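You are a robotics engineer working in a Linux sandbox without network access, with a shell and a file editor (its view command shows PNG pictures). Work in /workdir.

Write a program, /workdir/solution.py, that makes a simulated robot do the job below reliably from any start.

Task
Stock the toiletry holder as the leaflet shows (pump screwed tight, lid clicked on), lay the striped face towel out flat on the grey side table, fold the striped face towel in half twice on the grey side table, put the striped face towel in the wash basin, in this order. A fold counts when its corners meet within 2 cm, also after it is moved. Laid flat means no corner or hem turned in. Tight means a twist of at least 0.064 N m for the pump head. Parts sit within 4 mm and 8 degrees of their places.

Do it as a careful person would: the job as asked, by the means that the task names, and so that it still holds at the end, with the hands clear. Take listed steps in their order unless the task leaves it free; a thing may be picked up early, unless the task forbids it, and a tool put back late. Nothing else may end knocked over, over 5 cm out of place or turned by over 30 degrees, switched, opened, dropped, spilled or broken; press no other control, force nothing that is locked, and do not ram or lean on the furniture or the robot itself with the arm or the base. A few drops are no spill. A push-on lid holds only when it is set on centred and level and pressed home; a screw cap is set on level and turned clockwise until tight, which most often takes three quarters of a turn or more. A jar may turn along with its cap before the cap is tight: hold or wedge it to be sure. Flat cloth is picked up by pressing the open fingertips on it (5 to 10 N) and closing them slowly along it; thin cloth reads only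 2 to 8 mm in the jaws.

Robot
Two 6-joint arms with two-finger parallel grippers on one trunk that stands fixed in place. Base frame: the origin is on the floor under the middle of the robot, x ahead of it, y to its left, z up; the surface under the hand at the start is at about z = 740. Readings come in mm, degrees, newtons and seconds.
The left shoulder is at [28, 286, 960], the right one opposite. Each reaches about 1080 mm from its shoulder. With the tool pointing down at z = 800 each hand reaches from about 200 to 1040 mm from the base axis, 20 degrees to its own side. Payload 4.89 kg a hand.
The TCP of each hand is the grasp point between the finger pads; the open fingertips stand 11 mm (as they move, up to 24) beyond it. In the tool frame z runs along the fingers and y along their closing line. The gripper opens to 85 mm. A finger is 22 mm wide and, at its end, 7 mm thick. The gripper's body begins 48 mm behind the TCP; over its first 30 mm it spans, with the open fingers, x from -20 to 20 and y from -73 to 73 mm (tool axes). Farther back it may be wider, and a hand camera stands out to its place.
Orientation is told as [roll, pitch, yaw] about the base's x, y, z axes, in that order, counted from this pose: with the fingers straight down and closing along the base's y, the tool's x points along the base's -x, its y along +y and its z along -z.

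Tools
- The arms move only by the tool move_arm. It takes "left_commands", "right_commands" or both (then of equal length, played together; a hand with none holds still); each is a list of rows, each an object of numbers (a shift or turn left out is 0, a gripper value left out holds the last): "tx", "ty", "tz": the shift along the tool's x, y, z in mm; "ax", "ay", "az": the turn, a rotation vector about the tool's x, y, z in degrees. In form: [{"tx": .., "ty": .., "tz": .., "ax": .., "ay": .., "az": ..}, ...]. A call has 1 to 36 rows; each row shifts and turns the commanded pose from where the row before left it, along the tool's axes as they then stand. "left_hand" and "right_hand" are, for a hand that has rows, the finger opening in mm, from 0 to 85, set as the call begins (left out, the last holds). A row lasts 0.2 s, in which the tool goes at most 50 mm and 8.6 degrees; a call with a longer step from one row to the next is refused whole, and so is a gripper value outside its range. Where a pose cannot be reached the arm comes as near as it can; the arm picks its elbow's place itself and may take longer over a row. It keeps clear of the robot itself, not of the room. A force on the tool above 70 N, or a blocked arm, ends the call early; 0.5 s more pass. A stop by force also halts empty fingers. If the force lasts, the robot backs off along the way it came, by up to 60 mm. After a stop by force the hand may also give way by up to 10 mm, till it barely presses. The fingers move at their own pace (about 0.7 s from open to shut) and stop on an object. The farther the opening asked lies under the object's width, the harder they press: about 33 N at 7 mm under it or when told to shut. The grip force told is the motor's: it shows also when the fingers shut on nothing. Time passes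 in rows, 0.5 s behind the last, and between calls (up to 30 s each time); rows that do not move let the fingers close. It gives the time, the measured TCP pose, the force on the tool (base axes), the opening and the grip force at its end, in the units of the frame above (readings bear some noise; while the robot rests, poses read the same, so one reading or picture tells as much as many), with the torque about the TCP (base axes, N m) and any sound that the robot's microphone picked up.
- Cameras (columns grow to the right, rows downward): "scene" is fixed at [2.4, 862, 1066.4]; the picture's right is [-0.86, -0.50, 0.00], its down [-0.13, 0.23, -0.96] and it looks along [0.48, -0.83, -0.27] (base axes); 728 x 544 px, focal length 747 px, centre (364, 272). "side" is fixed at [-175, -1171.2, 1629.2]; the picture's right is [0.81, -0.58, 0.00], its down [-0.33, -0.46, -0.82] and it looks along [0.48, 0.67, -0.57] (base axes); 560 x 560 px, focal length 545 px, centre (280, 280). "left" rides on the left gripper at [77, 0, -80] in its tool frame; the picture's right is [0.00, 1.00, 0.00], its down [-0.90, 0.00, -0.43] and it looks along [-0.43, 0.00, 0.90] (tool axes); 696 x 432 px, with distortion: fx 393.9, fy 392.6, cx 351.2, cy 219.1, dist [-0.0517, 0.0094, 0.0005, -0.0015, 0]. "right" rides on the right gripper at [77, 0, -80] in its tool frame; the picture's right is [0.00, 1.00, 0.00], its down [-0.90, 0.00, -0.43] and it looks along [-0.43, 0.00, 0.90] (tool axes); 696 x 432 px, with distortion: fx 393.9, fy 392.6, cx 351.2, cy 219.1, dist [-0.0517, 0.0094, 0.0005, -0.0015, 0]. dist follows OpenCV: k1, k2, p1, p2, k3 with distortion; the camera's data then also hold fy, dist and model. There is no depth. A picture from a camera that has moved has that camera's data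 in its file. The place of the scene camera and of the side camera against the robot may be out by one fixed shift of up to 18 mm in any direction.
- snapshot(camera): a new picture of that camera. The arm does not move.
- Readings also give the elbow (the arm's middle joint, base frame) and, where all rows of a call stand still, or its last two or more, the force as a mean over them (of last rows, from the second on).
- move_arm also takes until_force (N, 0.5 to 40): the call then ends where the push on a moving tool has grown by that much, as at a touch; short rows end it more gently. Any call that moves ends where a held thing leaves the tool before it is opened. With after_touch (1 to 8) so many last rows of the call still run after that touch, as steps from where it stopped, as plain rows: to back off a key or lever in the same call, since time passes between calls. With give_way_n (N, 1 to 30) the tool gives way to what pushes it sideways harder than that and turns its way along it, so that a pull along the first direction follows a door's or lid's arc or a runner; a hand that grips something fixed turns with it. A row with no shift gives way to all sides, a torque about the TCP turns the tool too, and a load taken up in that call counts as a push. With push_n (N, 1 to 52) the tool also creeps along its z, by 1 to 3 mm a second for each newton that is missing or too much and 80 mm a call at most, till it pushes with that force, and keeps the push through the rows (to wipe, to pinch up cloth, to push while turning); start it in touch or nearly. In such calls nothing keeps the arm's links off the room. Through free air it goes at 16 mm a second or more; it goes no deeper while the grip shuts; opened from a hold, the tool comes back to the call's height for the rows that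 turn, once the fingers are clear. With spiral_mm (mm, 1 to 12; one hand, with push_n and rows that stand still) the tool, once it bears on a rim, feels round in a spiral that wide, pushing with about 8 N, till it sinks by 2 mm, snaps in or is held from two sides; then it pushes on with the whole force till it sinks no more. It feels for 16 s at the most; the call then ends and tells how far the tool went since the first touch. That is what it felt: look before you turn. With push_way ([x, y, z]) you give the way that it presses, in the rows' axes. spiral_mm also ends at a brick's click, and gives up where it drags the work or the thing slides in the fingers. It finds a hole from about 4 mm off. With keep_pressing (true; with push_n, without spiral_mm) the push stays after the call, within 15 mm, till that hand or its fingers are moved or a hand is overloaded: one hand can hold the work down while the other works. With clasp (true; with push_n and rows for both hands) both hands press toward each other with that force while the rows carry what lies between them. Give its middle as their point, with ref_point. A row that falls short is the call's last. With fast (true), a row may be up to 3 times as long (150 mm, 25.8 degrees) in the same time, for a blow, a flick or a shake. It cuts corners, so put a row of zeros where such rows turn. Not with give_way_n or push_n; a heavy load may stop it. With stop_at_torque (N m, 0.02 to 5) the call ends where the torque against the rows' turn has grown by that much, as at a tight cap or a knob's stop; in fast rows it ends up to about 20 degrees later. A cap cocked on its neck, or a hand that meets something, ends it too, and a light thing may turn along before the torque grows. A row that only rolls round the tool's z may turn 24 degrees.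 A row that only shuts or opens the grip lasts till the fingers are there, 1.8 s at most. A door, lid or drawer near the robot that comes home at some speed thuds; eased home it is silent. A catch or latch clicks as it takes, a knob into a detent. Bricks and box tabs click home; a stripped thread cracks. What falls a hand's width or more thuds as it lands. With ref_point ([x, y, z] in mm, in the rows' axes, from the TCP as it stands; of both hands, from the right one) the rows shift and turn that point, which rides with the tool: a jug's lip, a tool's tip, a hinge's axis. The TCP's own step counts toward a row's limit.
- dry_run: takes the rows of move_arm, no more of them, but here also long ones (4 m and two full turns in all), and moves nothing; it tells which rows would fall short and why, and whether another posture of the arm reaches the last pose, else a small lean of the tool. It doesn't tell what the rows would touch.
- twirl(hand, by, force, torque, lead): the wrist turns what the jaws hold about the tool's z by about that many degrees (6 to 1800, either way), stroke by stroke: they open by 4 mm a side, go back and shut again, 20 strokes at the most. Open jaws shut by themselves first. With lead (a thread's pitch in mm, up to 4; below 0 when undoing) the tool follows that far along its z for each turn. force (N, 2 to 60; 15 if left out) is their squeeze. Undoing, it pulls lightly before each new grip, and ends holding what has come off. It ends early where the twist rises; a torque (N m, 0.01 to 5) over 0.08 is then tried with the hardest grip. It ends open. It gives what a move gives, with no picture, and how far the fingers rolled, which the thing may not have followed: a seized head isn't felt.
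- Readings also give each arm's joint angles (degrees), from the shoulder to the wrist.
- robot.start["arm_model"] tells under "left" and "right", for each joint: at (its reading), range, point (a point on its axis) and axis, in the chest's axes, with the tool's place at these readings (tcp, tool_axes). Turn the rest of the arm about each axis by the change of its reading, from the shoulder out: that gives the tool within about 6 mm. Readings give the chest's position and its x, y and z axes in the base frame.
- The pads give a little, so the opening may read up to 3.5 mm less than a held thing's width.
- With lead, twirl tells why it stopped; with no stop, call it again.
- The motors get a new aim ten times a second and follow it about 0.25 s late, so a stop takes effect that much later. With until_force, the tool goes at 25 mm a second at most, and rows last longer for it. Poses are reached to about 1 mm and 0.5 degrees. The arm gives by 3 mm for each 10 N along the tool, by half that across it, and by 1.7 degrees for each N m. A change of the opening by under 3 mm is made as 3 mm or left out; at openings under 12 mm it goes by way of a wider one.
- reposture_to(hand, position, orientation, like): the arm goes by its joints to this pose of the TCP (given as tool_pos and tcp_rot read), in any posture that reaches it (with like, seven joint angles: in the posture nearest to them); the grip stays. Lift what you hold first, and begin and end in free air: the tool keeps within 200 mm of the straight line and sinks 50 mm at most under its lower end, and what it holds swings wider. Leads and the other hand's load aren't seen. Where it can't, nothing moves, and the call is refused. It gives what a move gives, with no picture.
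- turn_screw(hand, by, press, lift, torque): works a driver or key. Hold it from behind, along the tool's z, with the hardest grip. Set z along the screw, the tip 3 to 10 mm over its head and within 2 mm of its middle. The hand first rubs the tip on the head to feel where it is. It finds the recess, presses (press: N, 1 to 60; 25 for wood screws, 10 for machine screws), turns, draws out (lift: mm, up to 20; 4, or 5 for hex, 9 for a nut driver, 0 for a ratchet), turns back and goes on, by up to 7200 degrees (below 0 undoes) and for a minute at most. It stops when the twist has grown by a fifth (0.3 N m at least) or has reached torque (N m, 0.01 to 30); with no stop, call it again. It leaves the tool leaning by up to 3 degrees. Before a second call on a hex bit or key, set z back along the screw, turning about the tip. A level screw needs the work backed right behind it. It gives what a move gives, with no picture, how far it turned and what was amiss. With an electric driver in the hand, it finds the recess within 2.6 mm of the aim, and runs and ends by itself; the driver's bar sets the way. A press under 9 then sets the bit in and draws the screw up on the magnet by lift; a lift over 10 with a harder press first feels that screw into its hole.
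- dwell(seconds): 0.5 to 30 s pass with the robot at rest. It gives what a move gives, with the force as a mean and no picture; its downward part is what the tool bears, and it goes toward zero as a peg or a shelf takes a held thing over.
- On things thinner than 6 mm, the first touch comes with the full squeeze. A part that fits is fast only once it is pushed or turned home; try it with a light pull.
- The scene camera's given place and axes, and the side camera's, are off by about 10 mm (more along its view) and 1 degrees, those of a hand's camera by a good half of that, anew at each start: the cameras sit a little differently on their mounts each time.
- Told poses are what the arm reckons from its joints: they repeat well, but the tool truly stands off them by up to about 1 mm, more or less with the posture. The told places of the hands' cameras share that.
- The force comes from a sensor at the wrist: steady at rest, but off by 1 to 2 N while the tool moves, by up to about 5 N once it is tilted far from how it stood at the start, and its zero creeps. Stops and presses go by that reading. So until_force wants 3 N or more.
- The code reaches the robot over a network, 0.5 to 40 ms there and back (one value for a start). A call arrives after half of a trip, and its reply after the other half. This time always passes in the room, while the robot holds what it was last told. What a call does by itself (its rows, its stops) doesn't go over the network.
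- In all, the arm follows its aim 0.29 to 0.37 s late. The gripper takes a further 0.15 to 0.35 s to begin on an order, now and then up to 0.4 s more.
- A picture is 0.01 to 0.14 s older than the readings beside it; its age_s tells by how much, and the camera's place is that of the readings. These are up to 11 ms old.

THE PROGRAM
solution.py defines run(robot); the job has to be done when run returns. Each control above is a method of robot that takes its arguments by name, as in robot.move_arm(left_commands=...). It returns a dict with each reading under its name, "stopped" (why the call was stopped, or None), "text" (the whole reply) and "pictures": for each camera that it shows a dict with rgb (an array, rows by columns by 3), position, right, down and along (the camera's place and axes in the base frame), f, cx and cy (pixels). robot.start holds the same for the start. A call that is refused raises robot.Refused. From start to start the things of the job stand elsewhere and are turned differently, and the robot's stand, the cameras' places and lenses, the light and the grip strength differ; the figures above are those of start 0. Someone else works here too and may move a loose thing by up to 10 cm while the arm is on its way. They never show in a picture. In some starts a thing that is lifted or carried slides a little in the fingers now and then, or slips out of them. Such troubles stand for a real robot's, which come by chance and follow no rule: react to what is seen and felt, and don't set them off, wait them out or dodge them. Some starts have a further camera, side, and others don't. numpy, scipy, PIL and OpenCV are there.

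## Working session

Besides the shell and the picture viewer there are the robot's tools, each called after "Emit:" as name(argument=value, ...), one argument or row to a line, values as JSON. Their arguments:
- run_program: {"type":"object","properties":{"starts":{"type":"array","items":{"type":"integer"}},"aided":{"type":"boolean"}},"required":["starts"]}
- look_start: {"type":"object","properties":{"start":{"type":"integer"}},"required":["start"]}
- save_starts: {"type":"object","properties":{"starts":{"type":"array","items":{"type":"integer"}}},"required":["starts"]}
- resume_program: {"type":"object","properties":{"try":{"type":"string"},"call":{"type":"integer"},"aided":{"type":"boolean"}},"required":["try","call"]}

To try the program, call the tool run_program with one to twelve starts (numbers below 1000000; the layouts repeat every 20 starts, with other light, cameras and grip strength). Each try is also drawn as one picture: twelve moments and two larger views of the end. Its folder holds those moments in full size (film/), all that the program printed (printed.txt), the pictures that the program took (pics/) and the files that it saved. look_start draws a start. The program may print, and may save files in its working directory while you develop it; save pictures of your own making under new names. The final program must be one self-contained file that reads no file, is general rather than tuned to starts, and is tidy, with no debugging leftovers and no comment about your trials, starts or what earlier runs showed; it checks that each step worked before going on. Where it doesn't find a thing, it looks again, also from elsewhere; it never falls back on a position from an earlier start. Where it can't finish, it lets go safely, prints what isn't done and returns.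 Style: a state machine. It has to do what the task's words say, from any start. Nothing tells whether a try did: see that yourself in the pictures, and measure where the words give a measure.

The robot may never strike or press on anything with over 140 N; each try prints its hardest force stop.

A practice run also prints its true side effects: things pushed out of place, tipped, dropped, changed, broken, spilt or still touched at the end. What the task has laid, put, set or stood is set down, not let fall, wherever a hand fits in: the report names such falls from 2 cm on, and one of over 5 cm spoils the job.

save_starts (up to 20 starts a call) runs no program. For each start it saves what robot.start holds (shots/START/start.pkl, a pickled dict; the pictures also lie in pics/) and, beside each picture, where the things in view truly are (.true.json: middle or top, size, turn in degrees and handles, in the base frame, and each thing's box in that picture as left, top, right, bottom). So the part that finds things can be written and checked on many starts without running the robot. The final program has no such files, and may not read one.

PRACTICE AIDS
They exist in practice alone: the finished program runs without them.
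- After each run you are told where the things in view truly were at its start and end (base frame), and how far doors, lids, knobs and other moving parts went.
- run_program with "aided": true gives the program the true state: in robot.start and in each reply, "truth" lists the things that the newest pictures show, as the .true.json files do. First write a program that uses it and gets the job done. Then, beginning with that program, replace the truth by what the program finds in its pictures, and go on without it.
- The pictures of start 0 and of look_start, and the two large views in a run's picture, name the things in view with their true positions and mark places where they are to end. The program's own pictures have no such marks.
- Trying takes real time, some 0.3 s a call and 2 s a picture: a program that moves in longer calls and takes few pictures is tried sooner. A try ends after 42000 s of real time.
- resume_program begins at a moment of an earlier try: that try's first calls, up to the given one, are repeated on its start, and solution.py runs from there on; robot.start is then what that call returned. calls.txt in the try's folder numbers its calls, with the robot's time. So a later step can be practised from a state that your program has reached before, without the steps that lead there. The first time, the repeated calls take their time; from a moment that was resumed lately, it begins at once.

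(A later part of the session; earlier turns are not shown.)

```bash
cd /workdir && cat prog/40_robot.py prog/50_plan.py prog/55_scene.py
```

```text
# ---------------------------------------------------------------------------------------------
# The robot
# ---------------------------------------------------------------------------------------------

HANDS = ('left', 'right')
STILL = {'tx': 0.0}


class Setback(Exception):
    """A step did not go as planned."""


class Arm:
    """The kinematics of an arm in its usual posture, with the elbow and the wrist up."""

    def __init__(self, model, chest, tool):
        real = norm(np.array(model['axis'])) > 0.5
        self.rest, self.range = np.array(model['at'])[real], np.array(model['range'])[real]
        self.points = carry(chest, model['point'])[real]
        self.axes = unit(np.array(model['axis'])[real] @ chest[:3, :3].T)
        self.tool = tool

    def forward(self, angles):
        """The tool's pose, and a point on each joint's axis and its direction."""
        pose, points, axes = np.eye(4), [], []
        for point, axis, angle in zip(self.points, self.axes, angles - self.rest):
            points.append(carry(pose, point))
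            axes.append(pose[:3, :3] @ axis)
            pose = pose @ turn(axis * angle, point)
        return pose @ self.tool, np.array(points), np.array(axes)

    def solve(self, goal):
        """The joint angles for a pose of the tool, whatever their ranges; None if the arm is too short."""
        angles = self.rest.copy()
        angles[-1] -= heading(self.tool[:3, :3].T @ goal[:3, 0] + self.tool[:3, :3].T @ np.cross(goal[:3, 1], -Z))
        for _ in range(25):
            pose, points, axes = self.forward(angles)
            twist = cv2.Rodrigues(goal[:3, :3] @ pose[:3, :3].T)[0][:, 0]
            miss = np.concatenate([place_of(goal) - place_of(pose), 200 * twist])
            if norm(miss) < 0.5:
                angles[-1] = wrapped(angles[-1])
                return angles
            effect = np.vstack([np.cross(axes, place_of(pose) - points).T, 200 * axes.T])
            step = np.degrees(np.linalg.solve(effect.T @ effect + 50 * np.eye(6), effect.T @ miss))
            angles += step * min(1, 25 / np.abs(step).max())
        return None

    def strain(self, pose):
        """A cost that grows toward the limits of the arm; infinite beyond them."""
        angles = self.solve(pose)
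        if angles is None:
            return math.inf
        room = np.minimum(angles - self.range[:, 0], self.range[:, 1] - angles)
        elbow, wrist, hand = angles[2:5]
        near_trunk = norm(carry(pose, [(0, 0, -242), (85, 0, -90)])[:, :2]).min() < 260
        near_shoulder = elbow > 157.5 or elbow > 128 and wrist < 112 - (157.5 - elbow) * 0.8
        if room.min() < 3 or elbow < 12 or not 18 < hand < 162 or near_trunk or near_shoulder:
            return math.inf
        return np.sum(np.maximum(1 - room / 15, 0)) + max(30 - elbow, 0) / 10 + ((hand - 90) / 60) ** 4

    def sweep(self, start, goal, count):
        """Poses along the straight line, turned the way that keeps the wrist within its range."""
        first, last = self.solve(start), self.solve(goal)
        poses = []
        for part in np.linspace(0, 1, count + 1)[1:-1]:
            if first is None or last is None:
                axes = (start @ turn(part * turn_between(start, goal)))[:3, :3]
            else:
                axes = self.forward(first + part * (last - first))[0][:3, :3]
            poses.append(frame(axes, place_of(start) + part * (place_of(goal) - place_of(start))))
        return poses + [goal]


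class Hands:
    """Moves the hands through poses, and keeps the last readings."""

    def __init__(self, robot):
        self.robot, self.readings = robot, dict(robot.start)
        chest = frame(np.transpose(robot.start['chest axes']), robot.start['chest position'])
        self.arms = {hand: Arm(robot.start['arm_model'][hand], chest, self.pose(hand)) for hand in HANDS}
        self.mounts = dict.fromkeys(HANDS)
        self.albums = {hand: [] for hand in HANDS}
        self.sounds = ''

    def pose(self, hand='left'):
        axes = Rotation.from_euler('xyz', self.readings[hand + '_tcp_rot'], degrees=True).as_matrix()
        return frame(axes, self.readings[hand + '_tool_pos']) @ turn(180 * Y)

    def width(self, hand='left'):
        return self.readings[hand + '_grip_width']

    def force(self, hand='left'):
        return np.array(self.readings[hand + '_ft_force'], float)

    def moment(self, hand='left'):
        return np.array(self.readings[hand + '_moment'], float)

    def wrist(self, hand='left'):
        return self.readings[hand + '_joint angles'][-1]

    def holders(self):
        """The hands that have something in their jaws."""
        return [hand for hand in HANDS if self.width(hand) > 1 and self.readings[hand + '_grip_force'] > 5]

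    def send(self, rows, opening=None, **options):
        """Plays each hand's rows; returns why they were stopped, or None."""
        if opening is not None:
            options.update({hand + '_hand': float(np.clip(opening, 0, 85)) for hand in rows})
        for first in range(0, len(next(iter(rows.values()))), 36):
            commands = {hand + '_commands': steps[first:first + 36] for hand, steps in rows.items()}
            reply = self.robot.move_arm(**commands, **options)
            self.readings.update(reply)
            self.sounds += str(reply.get('heard', ''))
            if reply['stopped'] or 'out of reach' in reply['text']:
                return reply['stopped'] or 'out of reach'
        return None

    def follow(self, ways, step=45.0, twist=8.0, rest=0, **options):
        """Takes each hand through its poses, in rows of at most `step` mm and `twist` degrees."""
        now, rows = {hand: self.pose(hand) for hand in ways}, {hand: [] for hand in ways}
        for goals in zip(*ways.values()):
            legs = {hand: (place_of(goal) - place_of(now[hand]), turn_between(now[hand], goal))
                    for hand, goal in zip(ways, goals)}
            count = math.ceil(max(max(norm(way) / step, norm(spin) / twist, 1) for way, spin in legs.values()))
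            for hand, (way, spin) in legs.items():
                for _ in range(count):
                    move = now[hand][:3, :3].T @ way / count
                    rows[hand].append(dict(zip(('tx', 'ty', 'tz', 'ax', 'ay', 'az'), map(float, (*move, *spin / count)))))
                    now[hand] = now[hand] @ shift(move) @ turn(spin / count)
        return self.send({hand: steps + [STILL] * rest for hand, steps in rows.items()}, **options)

    def go(self, *poses, hand='left', **options):
        return self.follow({hand: poses}, **options)

    def grip(self, opening, hand='left'):
        self.send({hand: [STILL]}, opening)
        return self.width(hand)

    def arrived(self, pose, hand='left'):
        now = self.pose(hand)
        return norm(place_of(now) - place_of(pose)) < 5 and norm(turn_between(now, pose)) < 3

    def snapshot(self, hand='left'):
        picture = self.robot.snapshot(camera=hand)['pictures'][hand]
        return View(picture, self.pose(hand), self.width(hand), self.mounts[hand])

    def calibrate(self, hand, views):
        """Improves the known mount of a hand's camera, until it rests on a dozen pictures."""
        if len(self.albums[hand]) < 12:
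            self.albums[hand] += views
            self.mounts[hand] = calibrate(self.albums[hand])
            for view in views:
                view.mount = self.mounts[hand]


def viewpoint(target, distance, yaw, pitch):
    """The tool's pose from which its camera sees the target a little above the picture's middle."""
    axes = tool_pose((0, 0, 0), yaw, pitch)[:3, :3]
    return frame(axes, target - axes @ (vec(77, 0, -80) + distance * vec(-0.29, 0, 0.957)))


# ---------------------------------------------------------------------------------------------
# Planning how to take a part and where to bring it
# ---------------------------------------------------------------------------------------------

# In the leaflet's order: what a part sits on, where it is set on, how far it has gone in by then,
# the turns that look alike, and how much farther it goes when it is fastened.
Seat = collections.namedtuple('Seat', 'parent offset depth turns travel')
ANY_TURN = range(0, 360, 15)
SEATS = {
    'bottle': Seat('holder', vec(-80, 0, 8.5), 27, range(0, 360, 90), 0),
    'pump': Seat('bottle', vec(0, 0, 75.5), 7, ANY_TURN, 5.3),
    'dish': Seat('holder', vec(-5, 0, 8.5), 6, (0, 180), 0),
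    'soap': Seat('dish', vec(0, 0, 12), 6, (0, 180), 0),
    'beaker': Seat('holder', vec(74, 0, 8.5), 22, ANY_TURN, 0),
    'lid': Seat('beaker', vec(0, 0, 63), 7, ANY_TURN, 1),
}

# Where a part may be held: the height on its axis, its width there, the hand's yaws and pitches about
# that point, and how far the fingertips go past it.
Hold = collections.namedtuple('Hold', 'height width yaws pitches bites')
SLIGHT = (0, 10, -10, 20, -20, 30, -30)
STEEP = (0, 15, -15, 30, -30, 45, -45, 55, -55, 65, -65)
ACROSS = (90, -90, 75, -75, 105, -105)
HOLDS = {
    'bottle': [Hold(56, 40, range(0, 360, 90), STEEP, (12,))],
    'pump': [Hold(10, 29, ANY_TURN, STEEP, (7, 4))],
    'dish': [Hold(13, 80, (0, 180), SLIGHT, (5, 3)), Hold(13, 52, (90, 270), SLIGHT, (5, 3))],
    'soap': [Hold(13, 68, (0, 180), SLIGHT, (5, 3)), Hold(13, 42, (90, 270), SLIGHT, (5, 3))],
    'beaker': [Hold(56, 47, ANY_TURN, STEEP, (12,))],
    'lid': [Hold(6, 55, ANY_TURN, SLIGHT, (4, 2))],
}

# More holds, which will do for moving a part to a handier place.
SHIFTING_HOLDS = {
    'bottle': [Hold(38, 40, range(0, 360, 90), ACROSS, (8,))],
    'pump': [Hold(9, 29, ANY_TURN, ACROSS, (7, 4)), Hold(-18, 6, ANY_TURN, ACROSS, (7,))],
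    'dish': [Hold(13, 52, (90, 270), (40, -40, 50, -50), (3,))],
    'soap': [Hold(13, width, (yaw, yaw + 180), (40, -40, 50, -50), (3,)) for width, yaw in ((68, 0), (42, 90))],
    'beaker': [Hold(35, 47, ANY_TURN, ACROSS, (8,))],
    'lid': [Hold(8, 55, ANY_TURN, (30, -30, 40, -40), (-1,))],
}

# `tool` is the tool's pose in the part's frame.
Grasp = collections.namedtuple('Grasp', 'cost tool width opening')

BACK_OFF = 55.0
STARTING_TURN = 30.0  # the pump is turned so far on to its thread before it is let go


@functools.lru_cache(maxsize=None)
def hand_points(opening):
    """Points all over the hand, close together on the fingers."""
    points = []
    for x, y, z, hx, hy, hz, corner, _, _ in hand_shape(opening).prisms:
        step = 5 if z + hz > -12 else 14
        outline = ring(hx, hy, corner, step)[0]
        points += [outline + (x, y, level) for level in np.linspace(z - hz, z + hz, 2 + int(hz / step))]
    return np.vstack(points)


def crowding(bodies, poses, opening):
    """A cost that grows as the hand comes near the bodies; infinite where it touches one."""
    gaps = np.min([bodies.gaps(carry(pose, hand_points(round(opening)))) for pose in poses], 0)
    return math.inf if gaps.min() < 1 else np.sum(np.maximum(1 - gaps / 10, 0) ** 2) * 3


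def backed(tool, distance):
    return tool @ shift(-distance * Z)


def raised(pose, height):
    return shift(height * Z) @ pose


def lean(tool):
    return angle_between(tool[:3, 2], -Z)


def pose_cost(arm, bodies, tool, width, opening):
    """How awkward it is to bring the open hand to a pose and to close it there."""
    cost = 0.0
    for more in (lambda: crowding(bodies, [tool], width) / 2,
                 lambda: crowding(bodies, [backed(tool, d) for d in (0, 20, BACK_OFF)], opening) / 2,
                 lambda: max(arm.strain(pose) for pose in (tool, backed(tool, BACK_OFF), raised(tool, BACK_OFF)))):
        cost += more() if cost < math.inf else 0
    return cost


def grasps_on(name, pose, holds):
    """All the ways to hold a part in which the hand touches it with its pads alone."""
    shape, upward = SHAPES[name], pose[2, :3]
    for hold in holds:
        phase = heading(upward) if hold.yaws is ANY_TURN and upward[2] < 0.99 else 0
        for yaw, pitch, bite in itertools.product(hold.yaws, hold.pitches, hold.bites):
            tool = tool_pose(hold.height * Z, phase + yaw, pitch) @ shift((bite - finger_reach(hold.width)) * Z)
            if lean(pose @ tool) > 65 or shape.distance(carry(tool, hand_points(hold.width + 2))).min() < 0.2:
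                continue
            yield Grasp((hold.bites[0] - bite) * 0.15 + (pitch / 60) ** 2, tool, hold.width, min(hold.width + 20, 85))


def seat_poses(name, parent):
    return [parent @ shift(SEATS[name].offset) @ turn(angle * Z) for angle in SEATS[name].turns]


def picks_of(arm, bodies, name, pose, holds, shunned=()):
    """The grasps that can be made on a part where it lies, each with its least and its whole cost."""
    def least(grasp):
        tool = pose @ grasp.tool
        return grasp.cost + (lean(tool) / 35) ** 2 + sum(2 for other in shunned if norm(turn_between(other, tool)) < 20)

    for grasp in sorted(grasps_on(name, pose, holds), key=least):
        more, opening = min((pose_cost(arm, bodies, pose @ grasp.tool, grasp.width, opening) + 0.04 * (grasp.opening - opening), opening)
                            for opening in {grasp.opening, min(grasp.width + 10, 85)})
        if more < math.inf:
            yield least(grasp), grasp._replace(cost=least(grasp) + more, opening=opening)


def plan_move(arm, bodies, pose, picks, goals, twist=0.0):
    """The cost, the grasp and the goal of the easiest move that ends with a clockwise twist."""
    best = (math.inf, None, None)
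    for least, grasp in picks:
        if least > best[0] - 0.15:
            break
        wrist = arm.solve(pose @ grasp.tool)[-1]
        for goal in goals:
            cost = grasp.cost + (lean(goal @ grasp.tool) / 35) ** 2
            if cost > best[0] - 0.1 or lean(goal @ grasp.tool) > 70:
                continue
            tools = [goal @ turn(-angle * Z) @ grasp.tool for angle in sorted({0, twist})]
            cost += max(pose_cost(arm, bodies, tool, grasp.width, min(grasp.width + 10, 85)) for tool in tools)
            if cost < best[0]:
                wrists = [arm.solve(tool)[-1] for tool in tools]
                cost += abs(wrists[0] - wrist) / 600
                if cost < best[0] and np.ptp(wrists) < 180:
                    best = (cost, grasp, goal)
    return best


def handy_places(bodies, name, pose, board):
    """Poses in which the part could rest on the board, well clear of everything else; the best first."""
    shape = SHAPES[name]
    lying = angle_between(pose[:3, 2], Z) > 60
    resting = (frame(pose[:3, :3]) if lying else turn(heading(pose[:3, 0]) * Z)) @ shift(-shape.middle)
    resting = raised(resting, -carry(resting, shape.shell(0, 400))[:, 2].min())
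    spots = [carry(board, (x, y, 0)) for x in range(-120, 121, 20) for y in range(-80, 81, 20)]
    circle = ring(1, 1, 1, 0.4)[0]
    rooms = [sum(bodies.gaps(spot + radius * circle + 14 * Z).min() > 4 for radius in range(5, 90, 5))
             - 30 * (bodies.gaps(spot + np.vstack([radius * circle for radius in (5, 20, 35)]) + 14 * Z).min() < 4)
             + min(spot[0] - 440, 0) / 15 for spot in spots]
    chosen = []
    for k in np.argsort(rooms)[::-1]:
        if len(chosen) < 3 and all(norm(spots[k] - spot) > 45 for spot in chosen):
            chosen.append(spots[k])
    outward = -heading(resting[:3, 2]) if lying else 0
    places = [shift(spot) @ turn((outward + yaw) * Z) @ resting
              for spot in chosen for yaw in (90, -90, 45, -45, 0, 135, -135, 180)]
    return [place for place in places if bodies.gaps(carry(raised(place, 6), shape.shell(0, 400))).min() > 3]

# ---------------------------------------------------------------------------------------------
# What is known about the table
# ---------------------------------------------------------------------------------------------

# How far a thing is expected to have turned about, and shifted along, three axes.
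SLIDING = (0.03, 0.03, 5, 8, 8, 0.03)
ANYHOW = (10, 10, 10, 10, 10, 10)


def note(*words):
    print(*words)


class Scene:
    def __init__(self):
        self.table = self.board = None
        self.heaps = []
        self.poses = {}
        self.seated = {}  # each seated part's pose in its parent's frame
        self.fastened = set()

    def things(self, *without):
        return [(SHAPES[name], pose) for name, pose in self.poses.items() if name not in without]

    def bodies(self, *without):
        return Bodies(surroundings(self.table, self.board, self.heaps) + self.things(*without))

    def centre(self):
        """The place to look at: between the holder and the parts that are still to go into it."""
        if 'holder' not in self.poses:
            return carry(self.table, (-140, 345, 15))
        holder = place_of(self.poses['holder'])
        loose = [place_of(self.poses[name]) for name in SEATS if name in self.poses and name not in self.seated]
        return (holder + np.mean(loose or [holder], 0)) / 2 + 20 * Z

    def riders(self, name):
        return [child for child in self.seated if SEATS[child].parent == name]

    def put(self, name, pose):
        """Notes a thing's pose; what is seated on it goes along."""
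        self.poses[name] = pose
        if name in self.seated:
            self.seated[name] = inverse(self.poses[SEATS[name].parent]) @ pose
        for child in self.riders(name):
            self.put(child, pose @ self.seated[child])

    def seat(self, name, pose):
        """Notes that a part is in its seat, turned about the seat's axis as in the pose."""
        seat, parent = SEATS[name], self.poses[SEATS[name].parent]
        sunk = seat.travel * (name in self.fastened)
        self.seated[name] = shift(seat.offset - sunk * Z) @ turn(heading(parent[:3, :3].T @ pose[:3, 0]) * Z)
        self.put(name, parent @ self.seated[name])

    def agreement(self, name, pose, views, others):
        """The share of the thing's surface in sight that has its colour."""
        points = carry(pose, SHAPES[name].shell(-0.7, 200))
        seen, right = 0, 0
        for view in views:
            pixels = view.project(points)
            free = View.read(view.clear, pixels) > 0
            if others:
                free &= ~Bodies(others).hide(points, view.eye)
            seen += free.sum()
            right += View.read(colour_mask(view, COLOURS[name]).astype(np.uint8), pixels)[free].sum()
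        return (right + 5) / (seen + 10)

    def track(self, name, views):
        """Refines a thing's pose; says whether the pictures bear it out."""
        if name not in self.poses:
            return False
        others, (pose, share) = self.things(name), (None, OUT_OF_SIGHT)
        for spans in ((4, 2, 2), (12, 6, 3, 2)):
            if share < 1.5 * LEAST_SHARE[name]:
                pose, share = max((pose, share), fit(SHAPES[name], self.poses[name], views, others, spans, ANYHOW),
                                  key=share_of)
        note('  track', name, round(share, 2), round(self.agreement(name, pose, views, others), 2) if share > 0 else 0, share > 0 and (place_of(pose) - place_of(self.poses[name])).round(1))
        if share < LEAST_SHARE[name] or share < 0.6 and self.agreement(name, pose, views, others) < 0.3:
            return False
        self.put(name, pose)
        return True

    def sits(self, name, views):
        """Whether a part is down in its seat: the pictures show it neither perched on it nor gone."""
        shape, seat, others = SHAPES[name], self.poses[name], self.things(name)
        level, share = fit(shape, seat, views, others, (4, 2, 2), SLIDING, seat[:3, :3])
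        _, best = fit(shape, seat, views, others, (12, 6, 3, 2), ANYHOW)
        across = norm((carry(inverse(self.poses[SEATS[name].parent]), place_of(level)) - SEATS[name].offset)[:2])
        note('  sits', name, round(share, 2), round(best, 2), round(across, 1), round(self.agreement(name, level, views, others), 2))
        if best > share + 0.17 or share < LEAST_SHARE[name] and self.agreement(name, seat, views, others) < 0.3:
            return False
        if share > LEAST_SHARE[name] and across < 2.5:
            self.put(name, level)
        return share < 0.5 or across < 3.8

    def confirm(self, name, view, held=()):
        """Checks from close by that a thing is where it was, and splits a small difference."""
        shape, before, others = SHAPES[name], self.poses[name], self.things(name) + list(held)
        pose, share = fit(shape, before, [view], others, (12, 6, 4), SLIDING)
        if share == OUT_OF_SIGHT:
            return True
        old, new = (carry(place, shape.shell(0, 300)) for place in (before, pose))
        seen = View.read(view.clear, view.project(old)) > 0
        aside = np.sum(norm(np.cross(new - old, unit(old - view.eye))) * seen) / max(seen.sum(), 1)
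        way = place_of(pose) - place_of(before)
        note('  confirm', name, round(share, 2), round(self.agreement(name, before, [view], others), 2), round(aside, 1), way.round(1), turn_between(before, pose).round(1))
        if share < 0.35:
            return self.agreement(name, before, [view], others) > 0.35
        if norm(way) < 2.5:
            self.put(name, shift(way / 2) @ before @ turn(turn_between(before, pose) / 2))
        return aside < 4

    def locate(self, views, centre):
        """Finds the holder and all parts; returns the names of those that were not found."""
        if not self.track('holder', views) and self.search(['holder'], views, centre):
            return ['holder']
        missing = []
        for name in reversed(SEATS):
            if name in self.seated and (self.riders(name) or self.sits(name, views)):
                continue
            self.seated.pop(name, None)
            if not self.track(name, views):
                self.poses.pop(name, None)
                missing.append(name)
        return self.search(missing, views, centre)

    def search(self, missing, views, centre):
        """Seeks things near a place and in their seats; returns the names of those that were not found."""
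        finder, lost = Finder(views, centre, 260) if missing else None, set(missing)
        for name in (name for name in COLOURS if name in missing):
            pose, share = finder.find(name, self.things(name, *(self.seated if name == 'holder' else ())))
            note('  find', name, round(share, 2))
            if share > LEAST_SHARE[name]:
                self.put(name, pose)
                lost.remove(name)
        for name, seat in SEATS.items():
            if name in self.seated or seat.parent not in self.poses:
                continue
            if name in lost:
                self.poses[name] = seat_poses(name, self.poses[seat.parent])[0]
                if self.track(name, views):
                    lost.remove(name)
                else:
                    del self.poses[name]
            if name in self.poses and self.near_seat(name):
                self.seat(name, self.poses[name])
        return [name for name in missing if name in lost]

    def near_seat(self, name):
        seat, pose = SEATS[name], self.poses[name]
        seats = seat_poses(name, self.poses[seat.parent])
        offset = carry(inverse(seats[0]), place_of(pose))
        if seat.turns is ANY_TURN:
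            angle = angle_between(seats[0][:3, 2], pose[:3, 2])
        else:
            angle = min(norm(turn_between(other, pose)) for other in seats)
        if norm(offset[:2]) < 20: note('  misfit', name, offset.round(1), round(angle, 1))
        return norm(offset[:2]) < 3.5 and -4 - seat.travel < offset[2] < max(3, seat.depth / 4) and angle < 6.5
```

```bash
cd /workdir && cat prog/60_stock.py
```

```text
# ---------------------------------------------------------------------------------------------
# The job, as a state machine: each state does one step and returns the next state
# ---------------------------------------------------------------------------------------------

PARKED = {'left': tool_pose((450, 380, 1080)), 'right': tool_pose((420, -520, 1100))}
ROUND_VIEWS = ((-90, 10), (0, -10), (0, 45), (90, 10))
TIGHT = 0.11  # N m, well over what the task asks


def clicked(sounds):
    return 'snap' in sounds or 'click' in sounds


class Stocking:
    """The states that stock the holder, all with the left hand."""

    def __init__(self, robot):
        self.hands, self.scene = Hands(robot), Scene()
        self.arm = self.hands.arms['left']
        self.part = self.grasp = self.goal = self.origin = None
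        self.holding = self.direct = False
        self.shunned = []

    def move(self, *poses, **options):
        """A move that nothing should stop."""
        stopped = self.hands.go(*poses, **options)
        if stopped:
            raise Setback(f'the hand was stopped: {stopped}')

    def fly(self, opening=85.0, **goals):
        """Moves empty hands between poses high above the things."""
        ways = {hand: self.hands.arms[hand].sweep(self.hands.pose(hand), goal, 4) for hand, goal in goals.items()}
        if self.hands.follow(ways, step=130, twist=24, rest=2, fast=True, opening=opening):
            raise Setback('a hand was stopped on its way')

    def travel(self, goal, opening=None):
        """Brings the left hand, and the part that it holds, over everything in its way."""
        start, bodies = self.hands.pose(), self.scene.bodies(self.holding and self.part)
        points = hand_points(round(max(self.hands.width(), opening or 0) / 5) * 5)
        if self.holding:
            points = np.vstack([points, carry(inverse(self.grasp.tool), SHAPES[self.part].shell(0, 200))])
        wanted = min(15, *(bodies.gaps(carry(pose, points)).min() - 2 for pose in (start, goal)))
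        count = 2 + int(max(norm(place_of(goal) - place_of(start)) / 25, norm(turn_between(start, goal)) / 12))
        for level in [0, *(max(start[2, 3], goal[2, 3]) + np.arange(0, 200, 25))]:
            first, last = (raised(pose, max(level - pose[2, 3], 0)) for pose in (start, goal))
            way = self.arm.sweep(first, last, count)
            if all(bodies.gaps(carry(pose, points)).min() > wanted for pose in way):
                break
        way = [first] * int(first[2, 3] > start[2, 3] + 1) + way[1:-1:2] + [last] + [goal] * int(last[2, 3] > goal[2, 3] + 1)
        pace = {} if self.holding else {'step': 90, 'twist': 22, 'fast': True}
        self.move(*way, rest=2, opening=opening, **pace)
        if not self.hands.arrived(goal):
            raise Setback('the hand fell short of its goal')

    def rise(self, hand='left', height=960.0):
        pose = self.hands.pose(hand)
        if pose[2, 3] < height - 5:
            self.hands.go(raised(pose, height - pose[2, 3]), hand=hand)

    def look_round(self, centre, distance=370, stances=ROUND_VIEWS, hand='left'):
        views = []
        for yaw, pitch in stances[::-1] if self.hands.wrist(hand) > 0 else stances:
            poses = (viewpoint(centre, distance, yaw * part, pitch * part + 25 * (1 - part)) for part in (1, 0.6, 0.3, 0))
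            pose = next((pose for pose in poses if self.hands.arms[hand].strain(pose) < math.inf), None)
            if pose is not None:
                self.fly(**{hand: pose})
                views.append(self.hands.snapshot(hand))
        return views

    def map_table(self):
        scene = self.scene
        self.fly(right=raised(self.hands.pose('right'), 40))
        self.fly(right=PARKED['right'])
        views = self.look_round(vec(540, -20, TABLE_TOP), 480, [(-70, 10), (0, 10), (70, 10)])
        near_views = self.look_round(vec(470, 300, TABLE_TOP), 520, [(0, 25)])
        scene.table, _ = find_table(views + near_views)
        centre = scene.centre()
        near_views += self.look_round(centre)
        views += near_views
        self.hands.calibrate('left', views)
        scene.table, _ = find_table(views)
        scene.poses['leaflet'] = find_leaflet(views, scene.table)
        heaps = [(find_heap(views, scene.table, colour), height) for colour, height in ((GREEN, 112), (YELLOW, 70))]
        scene.heaps = [(*heap, height) for heap, height in heaps if heap]
        missing = scene.locate(near_views, centre)
        found = find_board(near_views, scene.table, scene.things())
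        if found is None:
            raise Setback('the board was not found')
        scene.board, scene.poses['stand'] = found
        note('mapped', len(views), missing)
        return 'survey' if missing else self.choose_step()

    def survey(self):
        """Looks at all the parts; for any that is not to be seen, looks from other places too."""
        self.rise()
        centre = self.scene.centre()
        views = self.look_round(centre)
        self.hands.calibrate('left', views)
        missing = self.scene.locate(views, centre)
        for x, y in ((-220, 380), (-140, 170), (-10, 345), (-200, -100)):
            if missing:
                centre = carry(self.scene.table, (x, y, 15))
                missing = self.scene.search(missing, self.look_round(centre, 330), centre)
        if missing:
            raise Setback('not found: ' + ', '.join(missing))
        self.scene.fastened &= set(self.scene.seated)
        return self.choose_step()

    def choose_step(self):
        """The state for the leaflet's first step that is not done."""
        for name in SEATS:
            self.part = name
            if name not in self.scene.seated:
                return 'take'
            if SEATS[name].travel and name not in self.scene.fastened:
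                return 'screw' if name == 'pump' else 'press'
        return 'map_towel'

    def plan_shift(self, name, useful):
        """Plans to move a part to a handy place on the board; says whether there is a way."""
        bodies, pose = self.scene.bodies(name), self.scene.poses[name]
        picks = picks_of(self.arm, bodies, name, pose, HOLDS[name] + SHIFTING_HOLDS[name], self.shunned)
        picks = list(itertools.islice(picks, 40))
        for place in handy_places(bodies, name, pose, self.scene.board) if picks else ():
            cost, grasp, goal = plan_move(self.arm, bodies, pose, picks, [place])
            if grasp and useful(place):
                self.part, self.grasp, self.goal = name, grasp, goal
                note('shift', name, round(cost, 1), grasp.width, place_of(place), round(heading(place[:3, 2])))
                return True
        return False

    def plan(self):
        """Plans to bring the part to its seat; else to a handier place; else to clear its neighbour away."""
        scene, name = self.scene, self.part
        bodies, pose = scene.bodies(name), scene.poses[name]
        seats = seat_poses(name, scene.poses[SEATS[name].parent])

        def to_seat(start):
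            picks = picks_of(self.arm, bodies, name, start, HOLDS[name], self.shunned)
            return plan_move(self.arm, bodies, start, picks, seats, STARTING_TURN * (name == 'pump'))

        cost, self.grasp, self.goal = to_seat(pose)
        self.direct = not (cost > 11 and self.plan_shift(name, lambda place: to_seat(place)[0] < min(cost - 4, 13)))
        if self.grasp is None:
            self.direct = False
            in_the_way = (other for other in SEATS if other != name and other not in scene.seated and
                          any(picks_of(self.arm, scene.bodies(name, other), name, pose, HOLDS[name] + SHIFTING_HOLDS[name])))
            if not any(self.plan_shift(other, lambda place: norm(place_of(place) - place_of(pose)) > 110)
                       for other in in_the_way):
                raise Setback(f'there is no way to take the {name}')
        note('plan', self.part, round(cost, 1), self.direct, self.grasp.width, self.grasp.opening, round(lean(pose @ self.grasp.tool)), round(lean(self.goal @ self.grasp.tool)))

    def take(self):
        """Looks at the part from close by, closes the fingers on it and lifts it."""
        self.plan()
        hands, scene, name, grasp = self.hands, self.scene, self.part, self.grasp
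        before = scene.poses[name]
        self.shunned.append(before @ grasp.tool)
        self.travel(backed(before @ grasp.tool, BACK_OFF), grasp.opening)
        if not scene.confirm(name, hands.snapshot()):
            self.shunned.pop()
            raise Setback(f'the {name} is not where it was')
        tool = scene.poses[name] @ grasp.tool
        self.move(backed(tool, 30))
        if hands.go(tool, step=5, until_force=6) and norm(place_of(hands.pose()) - place_of(tool)) > 2.5:
            raise Setback(f'the fingers met something on the way to the {name}')
        width = hands.grip(grasp.width - 8)
        note('  grip', width, hands.readings['left_grip_force'], hands.force(), carry(inverse(tool), place_of(hands.pose())))
        if not -4.5 < width - grasp.width < 3:
            raise Setback(f'the fingers did not close on the {name} as planned')
        self.origin, self.holding, hands.sounds = hands.pose(), True, ''
        scene.seated.pop(name, None)
        self.grasp = grasp._replace(tool=inverse(scene.poses.pop(name)) @ self.origin)
        self.move(raised(self.origin, BACK_OFF), step=20, rest=1)
        return 'bring' if self.direct else 'put_aside'

    def held_pose(self):
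        return self.hands.pose() @ inverse(self.grasp.tool)

    def check_hold(self, view):
        """Sees whether the part has slid down in the fingers."""
        shape, tool, expected = SHAPES[self.part], view.tool, self.held_pose()
        others, across = self.scene.things(), tool[:3, 1]
        level = unit(np.cross(across, -Z))
        axes = np.column_stack([level, across, np.cross(level, across)])
        _, share = fit(shape, expected, [view], others, (10,), (0.03, 0.03, 0.3, 0.1, 0.2, 0.1), axes)
        note('  hold', round(share, 2), self.hands.width())
        if share == OUT_OF_SIGHT or share > 0.55:
            return
        guesses = [shift(slide * axes[:, 2]) @ expected for slide in (2, 5, 8, 12)]
        pose, best = max((fit(shape, guess, [view], others, (14, 10), (0.03, 0.3, 0.3, 0.1, 0.2, 5), axes)
                          for guess in guesses), key=share_of)
        note('    moved?', round(best, 2), (axes.T @ expected[:3, :3] @ turn_between(expected, pose)).round(1), (axes.T @ (place_of(pose) - place_of(expected))).round(1))
        if best > max(share + 0.2, 0.6):
            self.grasp = self.grasp._replace(tool=inverse(pose) @ tool)

    def bring(self):
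        """Carries the part over its seat, and makes sure of both."""
        hands, scene, name = self.hands, self.scene, self.part
        seat = SEATS[name]
        seated = inverse(scene.poses[seat.parent]) @ self.goal

        def over(height):
            return scene.poses[seat.parent] @ seated @ shift(height * Z) @ self.grasp.tool

        clear = seat.depth - SHAPES[name].low[2] + 18
        self.travel(over(clear))
        view = hands.snapshot()
        self.check_hold(view)
        if not scene.confirm('bottle' if name == 'pump' else 'holder', view, [(SHAPES[name], self.held_pose())]):
            raise Setback('the holder is not where it was')
        if hands.go(over(clear), over(seat.depth + 5), step=5, until_force=5):
            raise Setback(f'the {name} met something above its seat')
        self.goal = scene.poses[seat.parent] @ seated
        return 'seat'

    def height_over_goal(self):
        return carry(inverse(self.goal), place_of(self.held_pose()))[2]

    def push(self, force, rows=3, **options):
        """Pushes the held part along its seat's axis."""
        way = self.hands.pose()[:3, :3].T @ -self.goal[:3, 2]
        return self.hands.send({'left': [STILL] * rows}, push_n=force, push_way=way.tolist(), **options)

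    def seat(self):
        """Lowers the part into its seat, feeling round for it if the part stops on the rim."""
        hands, name = self.hands, self.part
        margin = max(3, SEATS[name].depth / 3)
        touched = hands.go(self.goal @ shift(-9 * Z) @ self.grasp.tool, step=2, until_force=4)
        note('  seat', bool(touched), round(self.height_over_goal(), 1), hands.force())
        if not touched:
            raise Setback(f'the {name} found no seat')
        if self.height_over_goal() > margin and name != 'soap':
            self.push(8, spiral_mm=5)
            note('  spiral', round(self.height_over_goal(), 1), carry(inverse(self.goal), place_of(self.held_pose())), hands.force(), hands.readings['text'][:200])
            if self.height_over_goal() > margin + 1.5:
                raise Setback(f'the {name} does not go into its seat')
        if name == 'pump':
            pump = self.held_pose() @ shift(-1.5 * Z)
            hands.go(*(pump @ turn(-STARTING_TURN * part * Z) @ self.grasp.tool for part in np.linspace(0, 1, 6)))
            note('  started', hands.force(), hands.moment(), hands.readings['stopped'])
        self.release()
        self.scene.seat(name, self.scene.poses[name])
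        self.shunned = []
        return 'survey'

    def release(self):
        if self.holding:
            self.scene.poses[self.part], self.holding = self.held_pose(), False
        self.hands.grip(self.grasp.width + 10)
        self.move(backed(self.hands.pose(), BACK_OFF), step=20)

    def set_down(self, tool):
        """Lowers the held part from above the tool's pose until it rests, and lets it go."""
        self.move(raised(tool, 16), step=15)
        self.hands.go(raised(tool, -12), step=2.5, until_force=3.5)
        self.release()

    def put_aside(self):
        self.travel(raised(self.goal @ self.grasp.tool, 40))
        self.check_hold(self.hands.snapshot())
        self.set_down(self.goal @ self.grasp.tool)
        self.shunned = []
        return 'survey'

    def screw(self):
        """Turns the pump from above by half turns, so that its nozzle stays between the fingers."""
        hands, scene = self.hands, self.scene
        holder = scene.poses['holder']
        axis = frame(holder[:3, :3], carry(scene.poses['bottle'], (0, 0, 77 + finger_reach(29))))
        home = axis @ tool_pose((0, 0, 0), 90 - heading(holder[:3, 0]))
        stroke = 210 - (120 - heading(scene.poses['pump'][:3, 1])) % 180
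        start = home @ turn((180 - stroke) * Z)
        self.travel(backed(start, BACK_OFF), 52)
        if not scene.confirm('holder', hands.snapshot()):
            raise Setback('the holder is not where it was')
        if hands.go(start, step=5, until_force=6):
            raise Setback('the fingers met something on the way to the pump')
        turned, tight = 0.0, False
        while not tight and turned < 1300:
            self.move(*self.arm.sweep(hands.pose(), start, 4), twist=22, fast=True, rest=1)
            if not 25 < hands.grip(21) < 32:
                raise Setback('the fingers did not close on the collar of the pump')
            wrist = hands.wrist()
            tight = self.tighten(wrist - stroke, 10.0 if turned + stroke < 600 else 4.0)
            turned += wrist - hands.wrist()
            note('  stroke', round(turned), tight, carry(inverse(start), place_of(hands.pose())), hands.force(), hands.moment())
            hands.grip(52)
            start, stroke = home, 180
        self.move(backed(hands.pose(), BACK_OFF), step=20)
        if tight:
            scene.fastened.add('pump')
        scene.seat('pump', scene.poses['pump'] @ turn(-turned * Z))
        return 'survey' if tight else 'take'

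    def tighten(self, last_wrist, pace):
        """Turns the held collar until the wrist is at an angle; says whether it got tight on the way."""
        hands = self.hands
        zero = hands.moment()[2]
        while hands.wrist() > last_wrist + 5:
            rows = [{'az': pace}] * math.ceil((hands.wrist() - last_wrist) / pace - 0.4)
            if hands.send({'left': rows}, push_n=5, stop_at_torque=0.08) is None:
                break
            twists = []
            while len(twists) < 2 or twists[-1] > 0.04 and len(twists) < 10:
                hands.send({'left': [{'az': 3.0}]})
                twists.append(hands.moment()[2] - zero)
                note('    step', hands.wrist(), round(twists[-1], 2))
                if sum(twists[-2:]) > 2 * TIGHT:
                    return True
        return False

    def press(self):
        """Presses the lid with the fingertips on both sides of its spout, until it is heard to click."""
        hands, scene = self.hands, self.scene
        self.goal = lid = scene.poses['lid']
        bodies = scene.bodies('lid', 'beaker')
        tools = [lid @ tool_pose((0, 0, 10.8 + finger_reach(33)), yaw) for yaw in ANY_TURN]
        tool = min(tools, key=lambda tool: pose_cost(self.arm, bodies, tool, 33, 33))
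        self.travel(backed(tool, 45), 33)
        if not scene.confirm('lid', hands.snapshot()):
            raise Setback('the lid is not where it was')
        self.move(backed(tool, 12))
        if not hands.go(backed(tool, -6), step=3, until_force=4):
            raise Setback('the fingers did not find the lid')
        for force in (12, 20, 30, 40, 50):
            if not clicked(hands.sounds):
                self.push(force, 4)
                note('  press', force, hands.force(), carry(inverse(tool), place_of(hands.pose())), hands.sounds)
        self.move(backed(tool, 45), step=15, opening=38)
        if not clicked(hands.sounds):
            return 'take'
        scene.fastened.add('lid')
        scene.seat('lid', lid)
        return 'survey'

    def put_back(self):
        """After a setback: puts back what the hand still holds, and draws the hand away."""
        hands = self.hands
        if self.holding and hands.width() > self.grasp.width - 4.5:
            hands.go(raised(hands.pose(), 60), step=20)
            self.travel(raised(self.origin, 45))
            self.set_down(self.origin)
        elif hands.pose()[2, 3] < 950:
            self.holding = False
            hands.grip(hands.width() + 12)
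            hands.go(backed(hands.pose(), 45), step=15)
        self.holding = False
        return 'survey' if self.scene.board is not None else 'map_table'
```

```bash
cd /workdir && sed -n 1,260p prog/70_towel.py
```

```text
# ---------------------------------------------------------------------------------------------
# The states that deal with the towel
# ---------------------------------------------------------------------------------------------

SIDES = {'left': 1, 'right': -1}
TOWEL_STEPS = ('laid out flat', 'folded once', 'folded twice', 'put in the basin')
MOST_LAYS = 18
P = dict(stroke=0, spoil=0)

# A pinch: the opening of the fingers, how far inside the hem their middle is, how far they lean, how
# hard they press, and the least that the jaws read with all layers in them.
Pinch = collections.namedtuple('Pinch', 'opening inset tilt force least')
CORNER_PINCH, ATHWART_PINCH = Pinch(40, 10, 9, 7, 1), Pinch(40, 14, 0, 7, 1)
STACK_PINCH, MIDDLE_PINCH = Pinch(60, 20, 12, 10, 7.5), Pinch(50, 0, 0, 10, 1)

# A fold: its pinch, the height of its arc, the fingers' height and lean where they let go, how far
# beyond them the hem then lands, and the level of the cloth.
Fold = collections.namedtuple('Fold', 'pinch rise height tilt flop level')
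LONG_FOLD = Fold(Pinch(44, 14, 0, 7, 1), 95, 16, 0, 36, CLOTH_TOP)
SHORT_FOLD = Fold(Pinch(50, 16, 6, 7, 5.5), 145, 28, 20, 34, FOLDED_TOP)


def pinch_pose(point, inward, yaw, pinch):
    """The tool's pose with the outer fingertip on the table beside the hem, and the inner one over the cloth."""
    tip = point + pinch.inset * inward
    tip[2] = TABLE_TOP + (pinch.opening / 2 + 7) * math.sin(math.radians(pinch.tilt))
    return turn(-pinch.tilt * across(inward), tip) @ backed(tool_pose(tip, yaw), finger_reach(pinch.opening))


def tip_pose(point, height, yaw, opening=4.0, lean=np.zeros(3)):
    """The tool's pose with its fingertips at a height over a point of the table."""
    tip = vec(point[0], point[1], TABLE_TOP + height)
    return turn(across(lean), tip) @ backed(tool_pose(tip, yaw), finger_reach(opening))


def arc(start, end, yaw, fold):
    """The poses that carry a pinched hem over the cloth and down."""
    way = (end - start) * (1, 1, 0)
    return [tip_pose(start + part * way, lift * fold.rise + part * fold.height, yaw, lean=fold.tilt * part * unit(way))
            for part, lift in ((0.07, 0.37), (0.25, 0.82), (0.5, 0.93), (0.78, 0.42), (0.93, 0.13), (1, 0))]


def packet_way(place, outward):
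    """The poses that draw the folded towel, hanging by its corners, down on a place; the corners point `outward`."""
    way = ((-150, 300), (-150, 250), (-135, 220), (-95, 185), (5, 72), (55, 24), (100, 14))
    return [tip_pose(place + run * outward, height + place[2] - TABLE_TOP, heading(outward) - 90, 10) for run, height in way]


def hands_apart(left, right):
    return Bodies([(hand_shape(45), left)]).gaps(carry(right, hand_points(45))).min() >= 20


class Job(Stocking):
    """The whole job: after the stocking come the states for the towel."""

    def __init__(self, robot):
        super().__init__(robot)
        self.spot = self.basin_home = self.basin_away = self.towel = self.failed = None
        self.tried, self.bunched = [], []
        self.lays = self.towel_steps = 0

    def move_both(self, ways, **options):
        stopped = self.hands.follow(ways, **options)
        if stopped:
            raise Setback(f'a hand was stopped: {stopped}')

    def towel_view(self, hand):
        return self.without_leaflet(self.hands.snapshot(hand))

    def without_leaflet(self, view):
        """Blanks out the leaflet, whose drawings have the towel's colour."""
        face = [(0, y, z) for y in np.linspace(-222, 222, 9) for z in np.linspace(0, 310, 9)]
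        view.blank(carry(self.scene.poses['leaflet'], face))
        return view

    def outline(self, views, height=CLOTH_TOP):
        middle = self.scene.table[:2, 3]
        return Outline(views, (middle - TABLE_SIZE / 2 + 8, middle + TABLE_SIZE / 2 - 8), height)

    def look_down(self, centre, distance):
        """A picture from each hand that can get over its side of a place."""
        goals = {}
        for hand, side in SIDES.items():
            self.rise(hand, 900)
            poses = (viewpoint(centre + side * 130 * Y, distance, 0, pitch) for pitch in (20, 10, 0))
            goals[hand] = next((pose for pose in poses if self.hands.arms[hand].strain(pose) < 2), PARKED[hand])
        self.fly(**goals)
        return [self.towel_view(hand) for hand in HANDS if goals[hand] is not PARKED[hand]]

    def see_towel(self, centre, distance=430, level=CLOTH_TOP):
        """The towel's outline; if a part of it is not in sight, the hands look from other places too."""
        views = []
        for aside in (-20, -70, 60):
            views += self.look_down(centre + aside * X, distance)
            towel = self.outline(views, level)
            if towel.whole:
                break
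            centre, distance = towel.middle if towel.area > 2000 else self.spot - 150 * Y, distance + 40
        if towel.area < 8000:
            raise Setback('the towel was not found')
        note('  towel', towel.whole, towel.area, towel.corners()[:, :2].round(1).tolist(), round(towel.unevenness(), 1), np.round(towel.size()))
        return towel

    def see_basin(self):
        """The basin's pose; if it is not where it was, the right hand looks from other places too."""
        scene, views = self.scene, []
        self.rise()
        self.fly(left=PARKED['left'])
        self.rise('right')
        places = [(carry(scene.table, (x, y, 0)), stances) for x, y, stances in
                  ((-110, -220, ((-70, 10), (0, -10), (0, 35), (70, 10))), (-110, -330, [(0, 15)]), (60, -330, [(0, 15)]))]
        if 'basin' in scene.poses:
            places.insert(0, (place_of(scene.poses['basin']), [(0, 15), (-50, 10)]))
        for centre, stances in places:
            views += self.look_round(centre, 400, stances, 'right')
            if 'basin' not in scene.poses:
                if len(stances) > 1:
                    continue
                self.hands.calibrate('right', views)
            basin, share = find_basin(views, scene.table)
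            note('  basin', basin is not None and (place_of(basin), heading(basin[:3, 0])), share)
            if share > 0.22:
                scene.poses['basin'] = basin
                return basin
        raise Setback('the basin was not found')

    def slide_basin(self, y):
        """Pushes the basin by its right wall with two fingers, which also set it straight."""
        hands, basin = self.hands, self.scene.poses['basin']
        away = y < basin[1, 3]
        start = carry(basin, (0, -105 + (45 if away else -36), 0))
        end = vec(basin[0, 3], y - 105 + (14 if away else -11), 0)
        ways = [[tip_pose(start, 150, yaw, 85), tip_pose(start, 32, yaw, 85), tip_pose(end, 32, yaw, 85)] for yaw in (-90, 90)]
        over, down, pushed = min(ways, key=lambda way: sum(map(hands.arms['right'].strain, way)))
        self.fly(right=over)
        self.move(raised(down, 35), hand='right')
        if hands.go(down, hand='right', step=5, until_force=6):
            raise Setback('the fingers met the rim of the basin')
        stopped = hands.go(pushed, hand='right', step=10, until_force=20)
        note('  pushed', stopped, hands.force('right'))
        self.move(shift((6 if away else -6) * Y) @ hands.pose('right'), raised(hands.pose('right'), 120), hand='right')
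        self.scene.poses['basin'] = shift((basin[0, 3], y, TABLE_TOP))

    def map_towel(self):
        """Chooses the place for the towel, between the board and the basin, and how far the basin must give way."""
        scene, basin = self.scene, self.see_basin()
        near = scene.table[0, 3] - TABLE_SIZE[0] / 2
        x = near + np.clip(scene.poses['leaflet'][0, 3] - near - TOWEL_WIDTH - 68, 25, 105) + TOWEL_WIDTH / 2
        rims = np.vstack([carry(scene.board, ring(160, 120, 0, 10)[0]), carry(scene.poses['holder'], ring(110, 48, 0, 10)[0])])
        rims = np.vstack([rims, *(carry(scene.poses[name], SHAPES[name].shell(0, 50)) for name in SEATS if name in scene.poses)])
        left = rims[np.abs(rims[:, 0] - x) < TOWEL_WIDTH / 2 + 50, 1].min() - 30
        wanted = left - TOWEL_LENGTH - 80 - 105
        self.basin_home = basin[1, 3]
        self.basin_away = min(max(wanted, scene.table[1, 3] - TABLE_SIZE[1] / 2 + 45), self.basin_home)
        self.spot = vec(x, left - TOWEL_LENGTH / 2 + np.clip(self.basin_away - wanted - 12, -12, 24) / 2, TABLE_TOP)
        note('  room', self.spot, wanted - basin[1, 3], self.basin_away - basin[1, 3])
        return 'make_room'

    def make_room(self):
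        """Pushes the basin aside until the towel can lie flat."""
        if self.see_basin()[1, 3] < self.basin_away + 10:
            return 'spread'
        self.slide_basin(self.basin_away)
        return 'make_room'

    def return_basin(self):
        """Pushes the basin back until it is in its own place."""
        if self.see_basin()[1, 3] > self.basin_home - 25:
            return 'stow'
        self.slide_basin(self.basin_home)
        return 'return_basin'

    def clearance(self, hand, tool, opening):
        """How far a hand that pinches there stays from the things; negative if it cannot get there."""
        arm = self.hands.arms[hand]
        if max(arm.strain(raised(tool, height)) for height in (0, 130)) == math.inf or arm.solve(tool)[-1] < -110:
            return -1.0
        points = np.vstack([hand_points(width) for width in range(opening, 0, -14)])
        return Bodies(self.scene.things()).gaps(carry(tool, points)).min()

    def pinch(self, tools, marks, pinch, level=CLOTH_TOP):
        """Presses the open fingertips on the cloth and closes them.

        On the way down each hand checks that its mark, a tip of the outline, is still in its place.
        """
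        hands = self.hands
        self.tried += marks.values()
        idle = {hand: PARKED[hand] for hand in HANDS if hand not in tools}
        self.fly(pinch.opening, **idle, **{hand: raised(tool, 130) for hand, tool in tools.items()})
        for hand, mark in marks.items():
            offsets = [(tip.place - mark) * (1, 1, 0) for tip in self.outline([self.towel_view(hand)], level).tips()]
            offset = min(offsets, key=norm, default=100 * X)
            note('  hover', hand, offset[:2].round(1))
            if norm(offset) > 22:
                raise Setback('the towel is not where it was')
            tools[hand] = shift(offset) @ tools[hand]
        self.move_both({hand: [raised(tool, 45 if marks else 100)] for hand, tool in tools.items()})
        landing = dict(tools)
        while landing and hands.follow({hand: [raised(tool, 3)] for hand, tool in landing.items()}, step=5, until_force=4):
            del landing[max(landing, key=lambda hand: hands.force(hand)[2])]
        hands.send({hand: [STILL] * 3 for hand in tools}, push_n=pinch.force)
        note('  pressed', [(hands.force(hand)[2], (place_of(hands.pose(hand)) - place_of(tool)).round(1).tolist()) for hand, tool in tools.items()])
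        hands.send({hand: [STILL] for hand in tools}, 0, push_n=pinch.force)
        note('  pinched', [(hands.width(hand), (place_of(hands.pose(hand)) - place_of(tool)).round(1).tolist()) for hand, tool in tools.items()])
        if min(map(hands.width, tools)) < pinch.least:
            self.let_go(tools, pinch.opening - 10)
            raise Setback('the fingers did not catch the cloth')

    def let_go(self, names, opening):
        hands = self.hands
        note('  let go', [(hands.width(hand), place_of(hands.pose(hand)).tolist(), hands.force(hand).tolist()) for hand in names])
        hands.send({hand: [STILL] for hand in names}, opening)
        hands.follow({hand: [raised(hands.pose(hand), 70)] for hand in names}, step=14)

    def tries_at(self, point):
        return sum(int(norm((place - point)[:2]) < 20) for place in self.tried)

    def tip_pinch(self, hand, tip):
        """The kind of pinch for a tip of the outline and the tool's pose, or None if there is no room for it.

        The fingers close toward the tip; after two misses they close athwart.
        """
        side, tries = SIDES[hand], self.tries_at(tip.place) % 3
        pinch = CORNER_PINCH._replace(inset=CORNER_PINCH.inset + 3 * tries)
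        ways = [(ATHWART_PINCH, 0, 90)] * (tries == 2) + [(pinch, twist, twist) for twist in (0, 15, -15, 30, -30, 45, -45)]
        for half_turn, (pinch, twist, closing) in itertools.product((0, 180), ways):
            inward = carry(turn(twist * Z), tip.inward)
            point = tip.place + 17 * (tip.inward - (tip.inward @ inward) * inward)
            yaw = side * (heading(tip.inward) + closing + 90) % 180
            yaw -= math.copysign(half_turn, yaw - 60)
            tool = pinch_pose(point, inward, side * yaw, pinch)
            if abs(yaw - 60) < 121 and self.clearance(hand, tool, pinch.opening) > 4:
                return pinch, tool
        return None

    def choose_tips(self, towel):
        """The tips that are most likely the ends of a hem, best a long one, or else one tip; and how to pinch them."""
        tips = towel.tips()
        note('  tips', [(*tip.place[:2].round().tolist(), round(heading(tip.inward)), tip.plain) for tip in tips])
        doubt = 100 if self.lays or self.tried else 25

        def cost(choice):
            first, second = (list(choice.values())[end] for end in (0, -1))
            line = second.place - first.place
            excess = norm(line) - TOWEL_LENGTH
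            facing = max(angle_between(first.inward, line), angle_between(second.inward, -line)) < 22
            opposite = first.plain and second.plain and facing and excess > -90
            doubts = sum(doubt * (not tip.plain) + 20 * self.tries_at(tip.place) for tip in choice.values())
            return max(2 * excess - 20, -0.5 * excess, 0) + doubts + 120 * opposite + 0.015 * (first.place + second.place)[0]

        choices = [{hand: tip} for hand in HANDS for tip in tips if SIDES[hand] * (tip.place - self.spot)[1] > -60]
        if self.lays % 4 < 3 or towel.area > 0.7 * TOWEL_LENGTH * TOWEL_WIDTH:
            choices += [dict(zip(HANDS, pair)) for pair in itertools.permutations(tips, 2)
                        if norm(pair[0].place - pair[1].place) > 140 and angle_between(pair[0].place - pair[1].place, Y) < 90]
        for choice in sorted(choices, key=cost):
            pinches = {hand: self.tip_pinch(hand, tip) for hand, tip in choice.items()}
            if all(pinches.values()) and (len(pinches) == 1 or hands_apart(*(tool for _, tool in pinches.values()))):
                return choice, pinches
```

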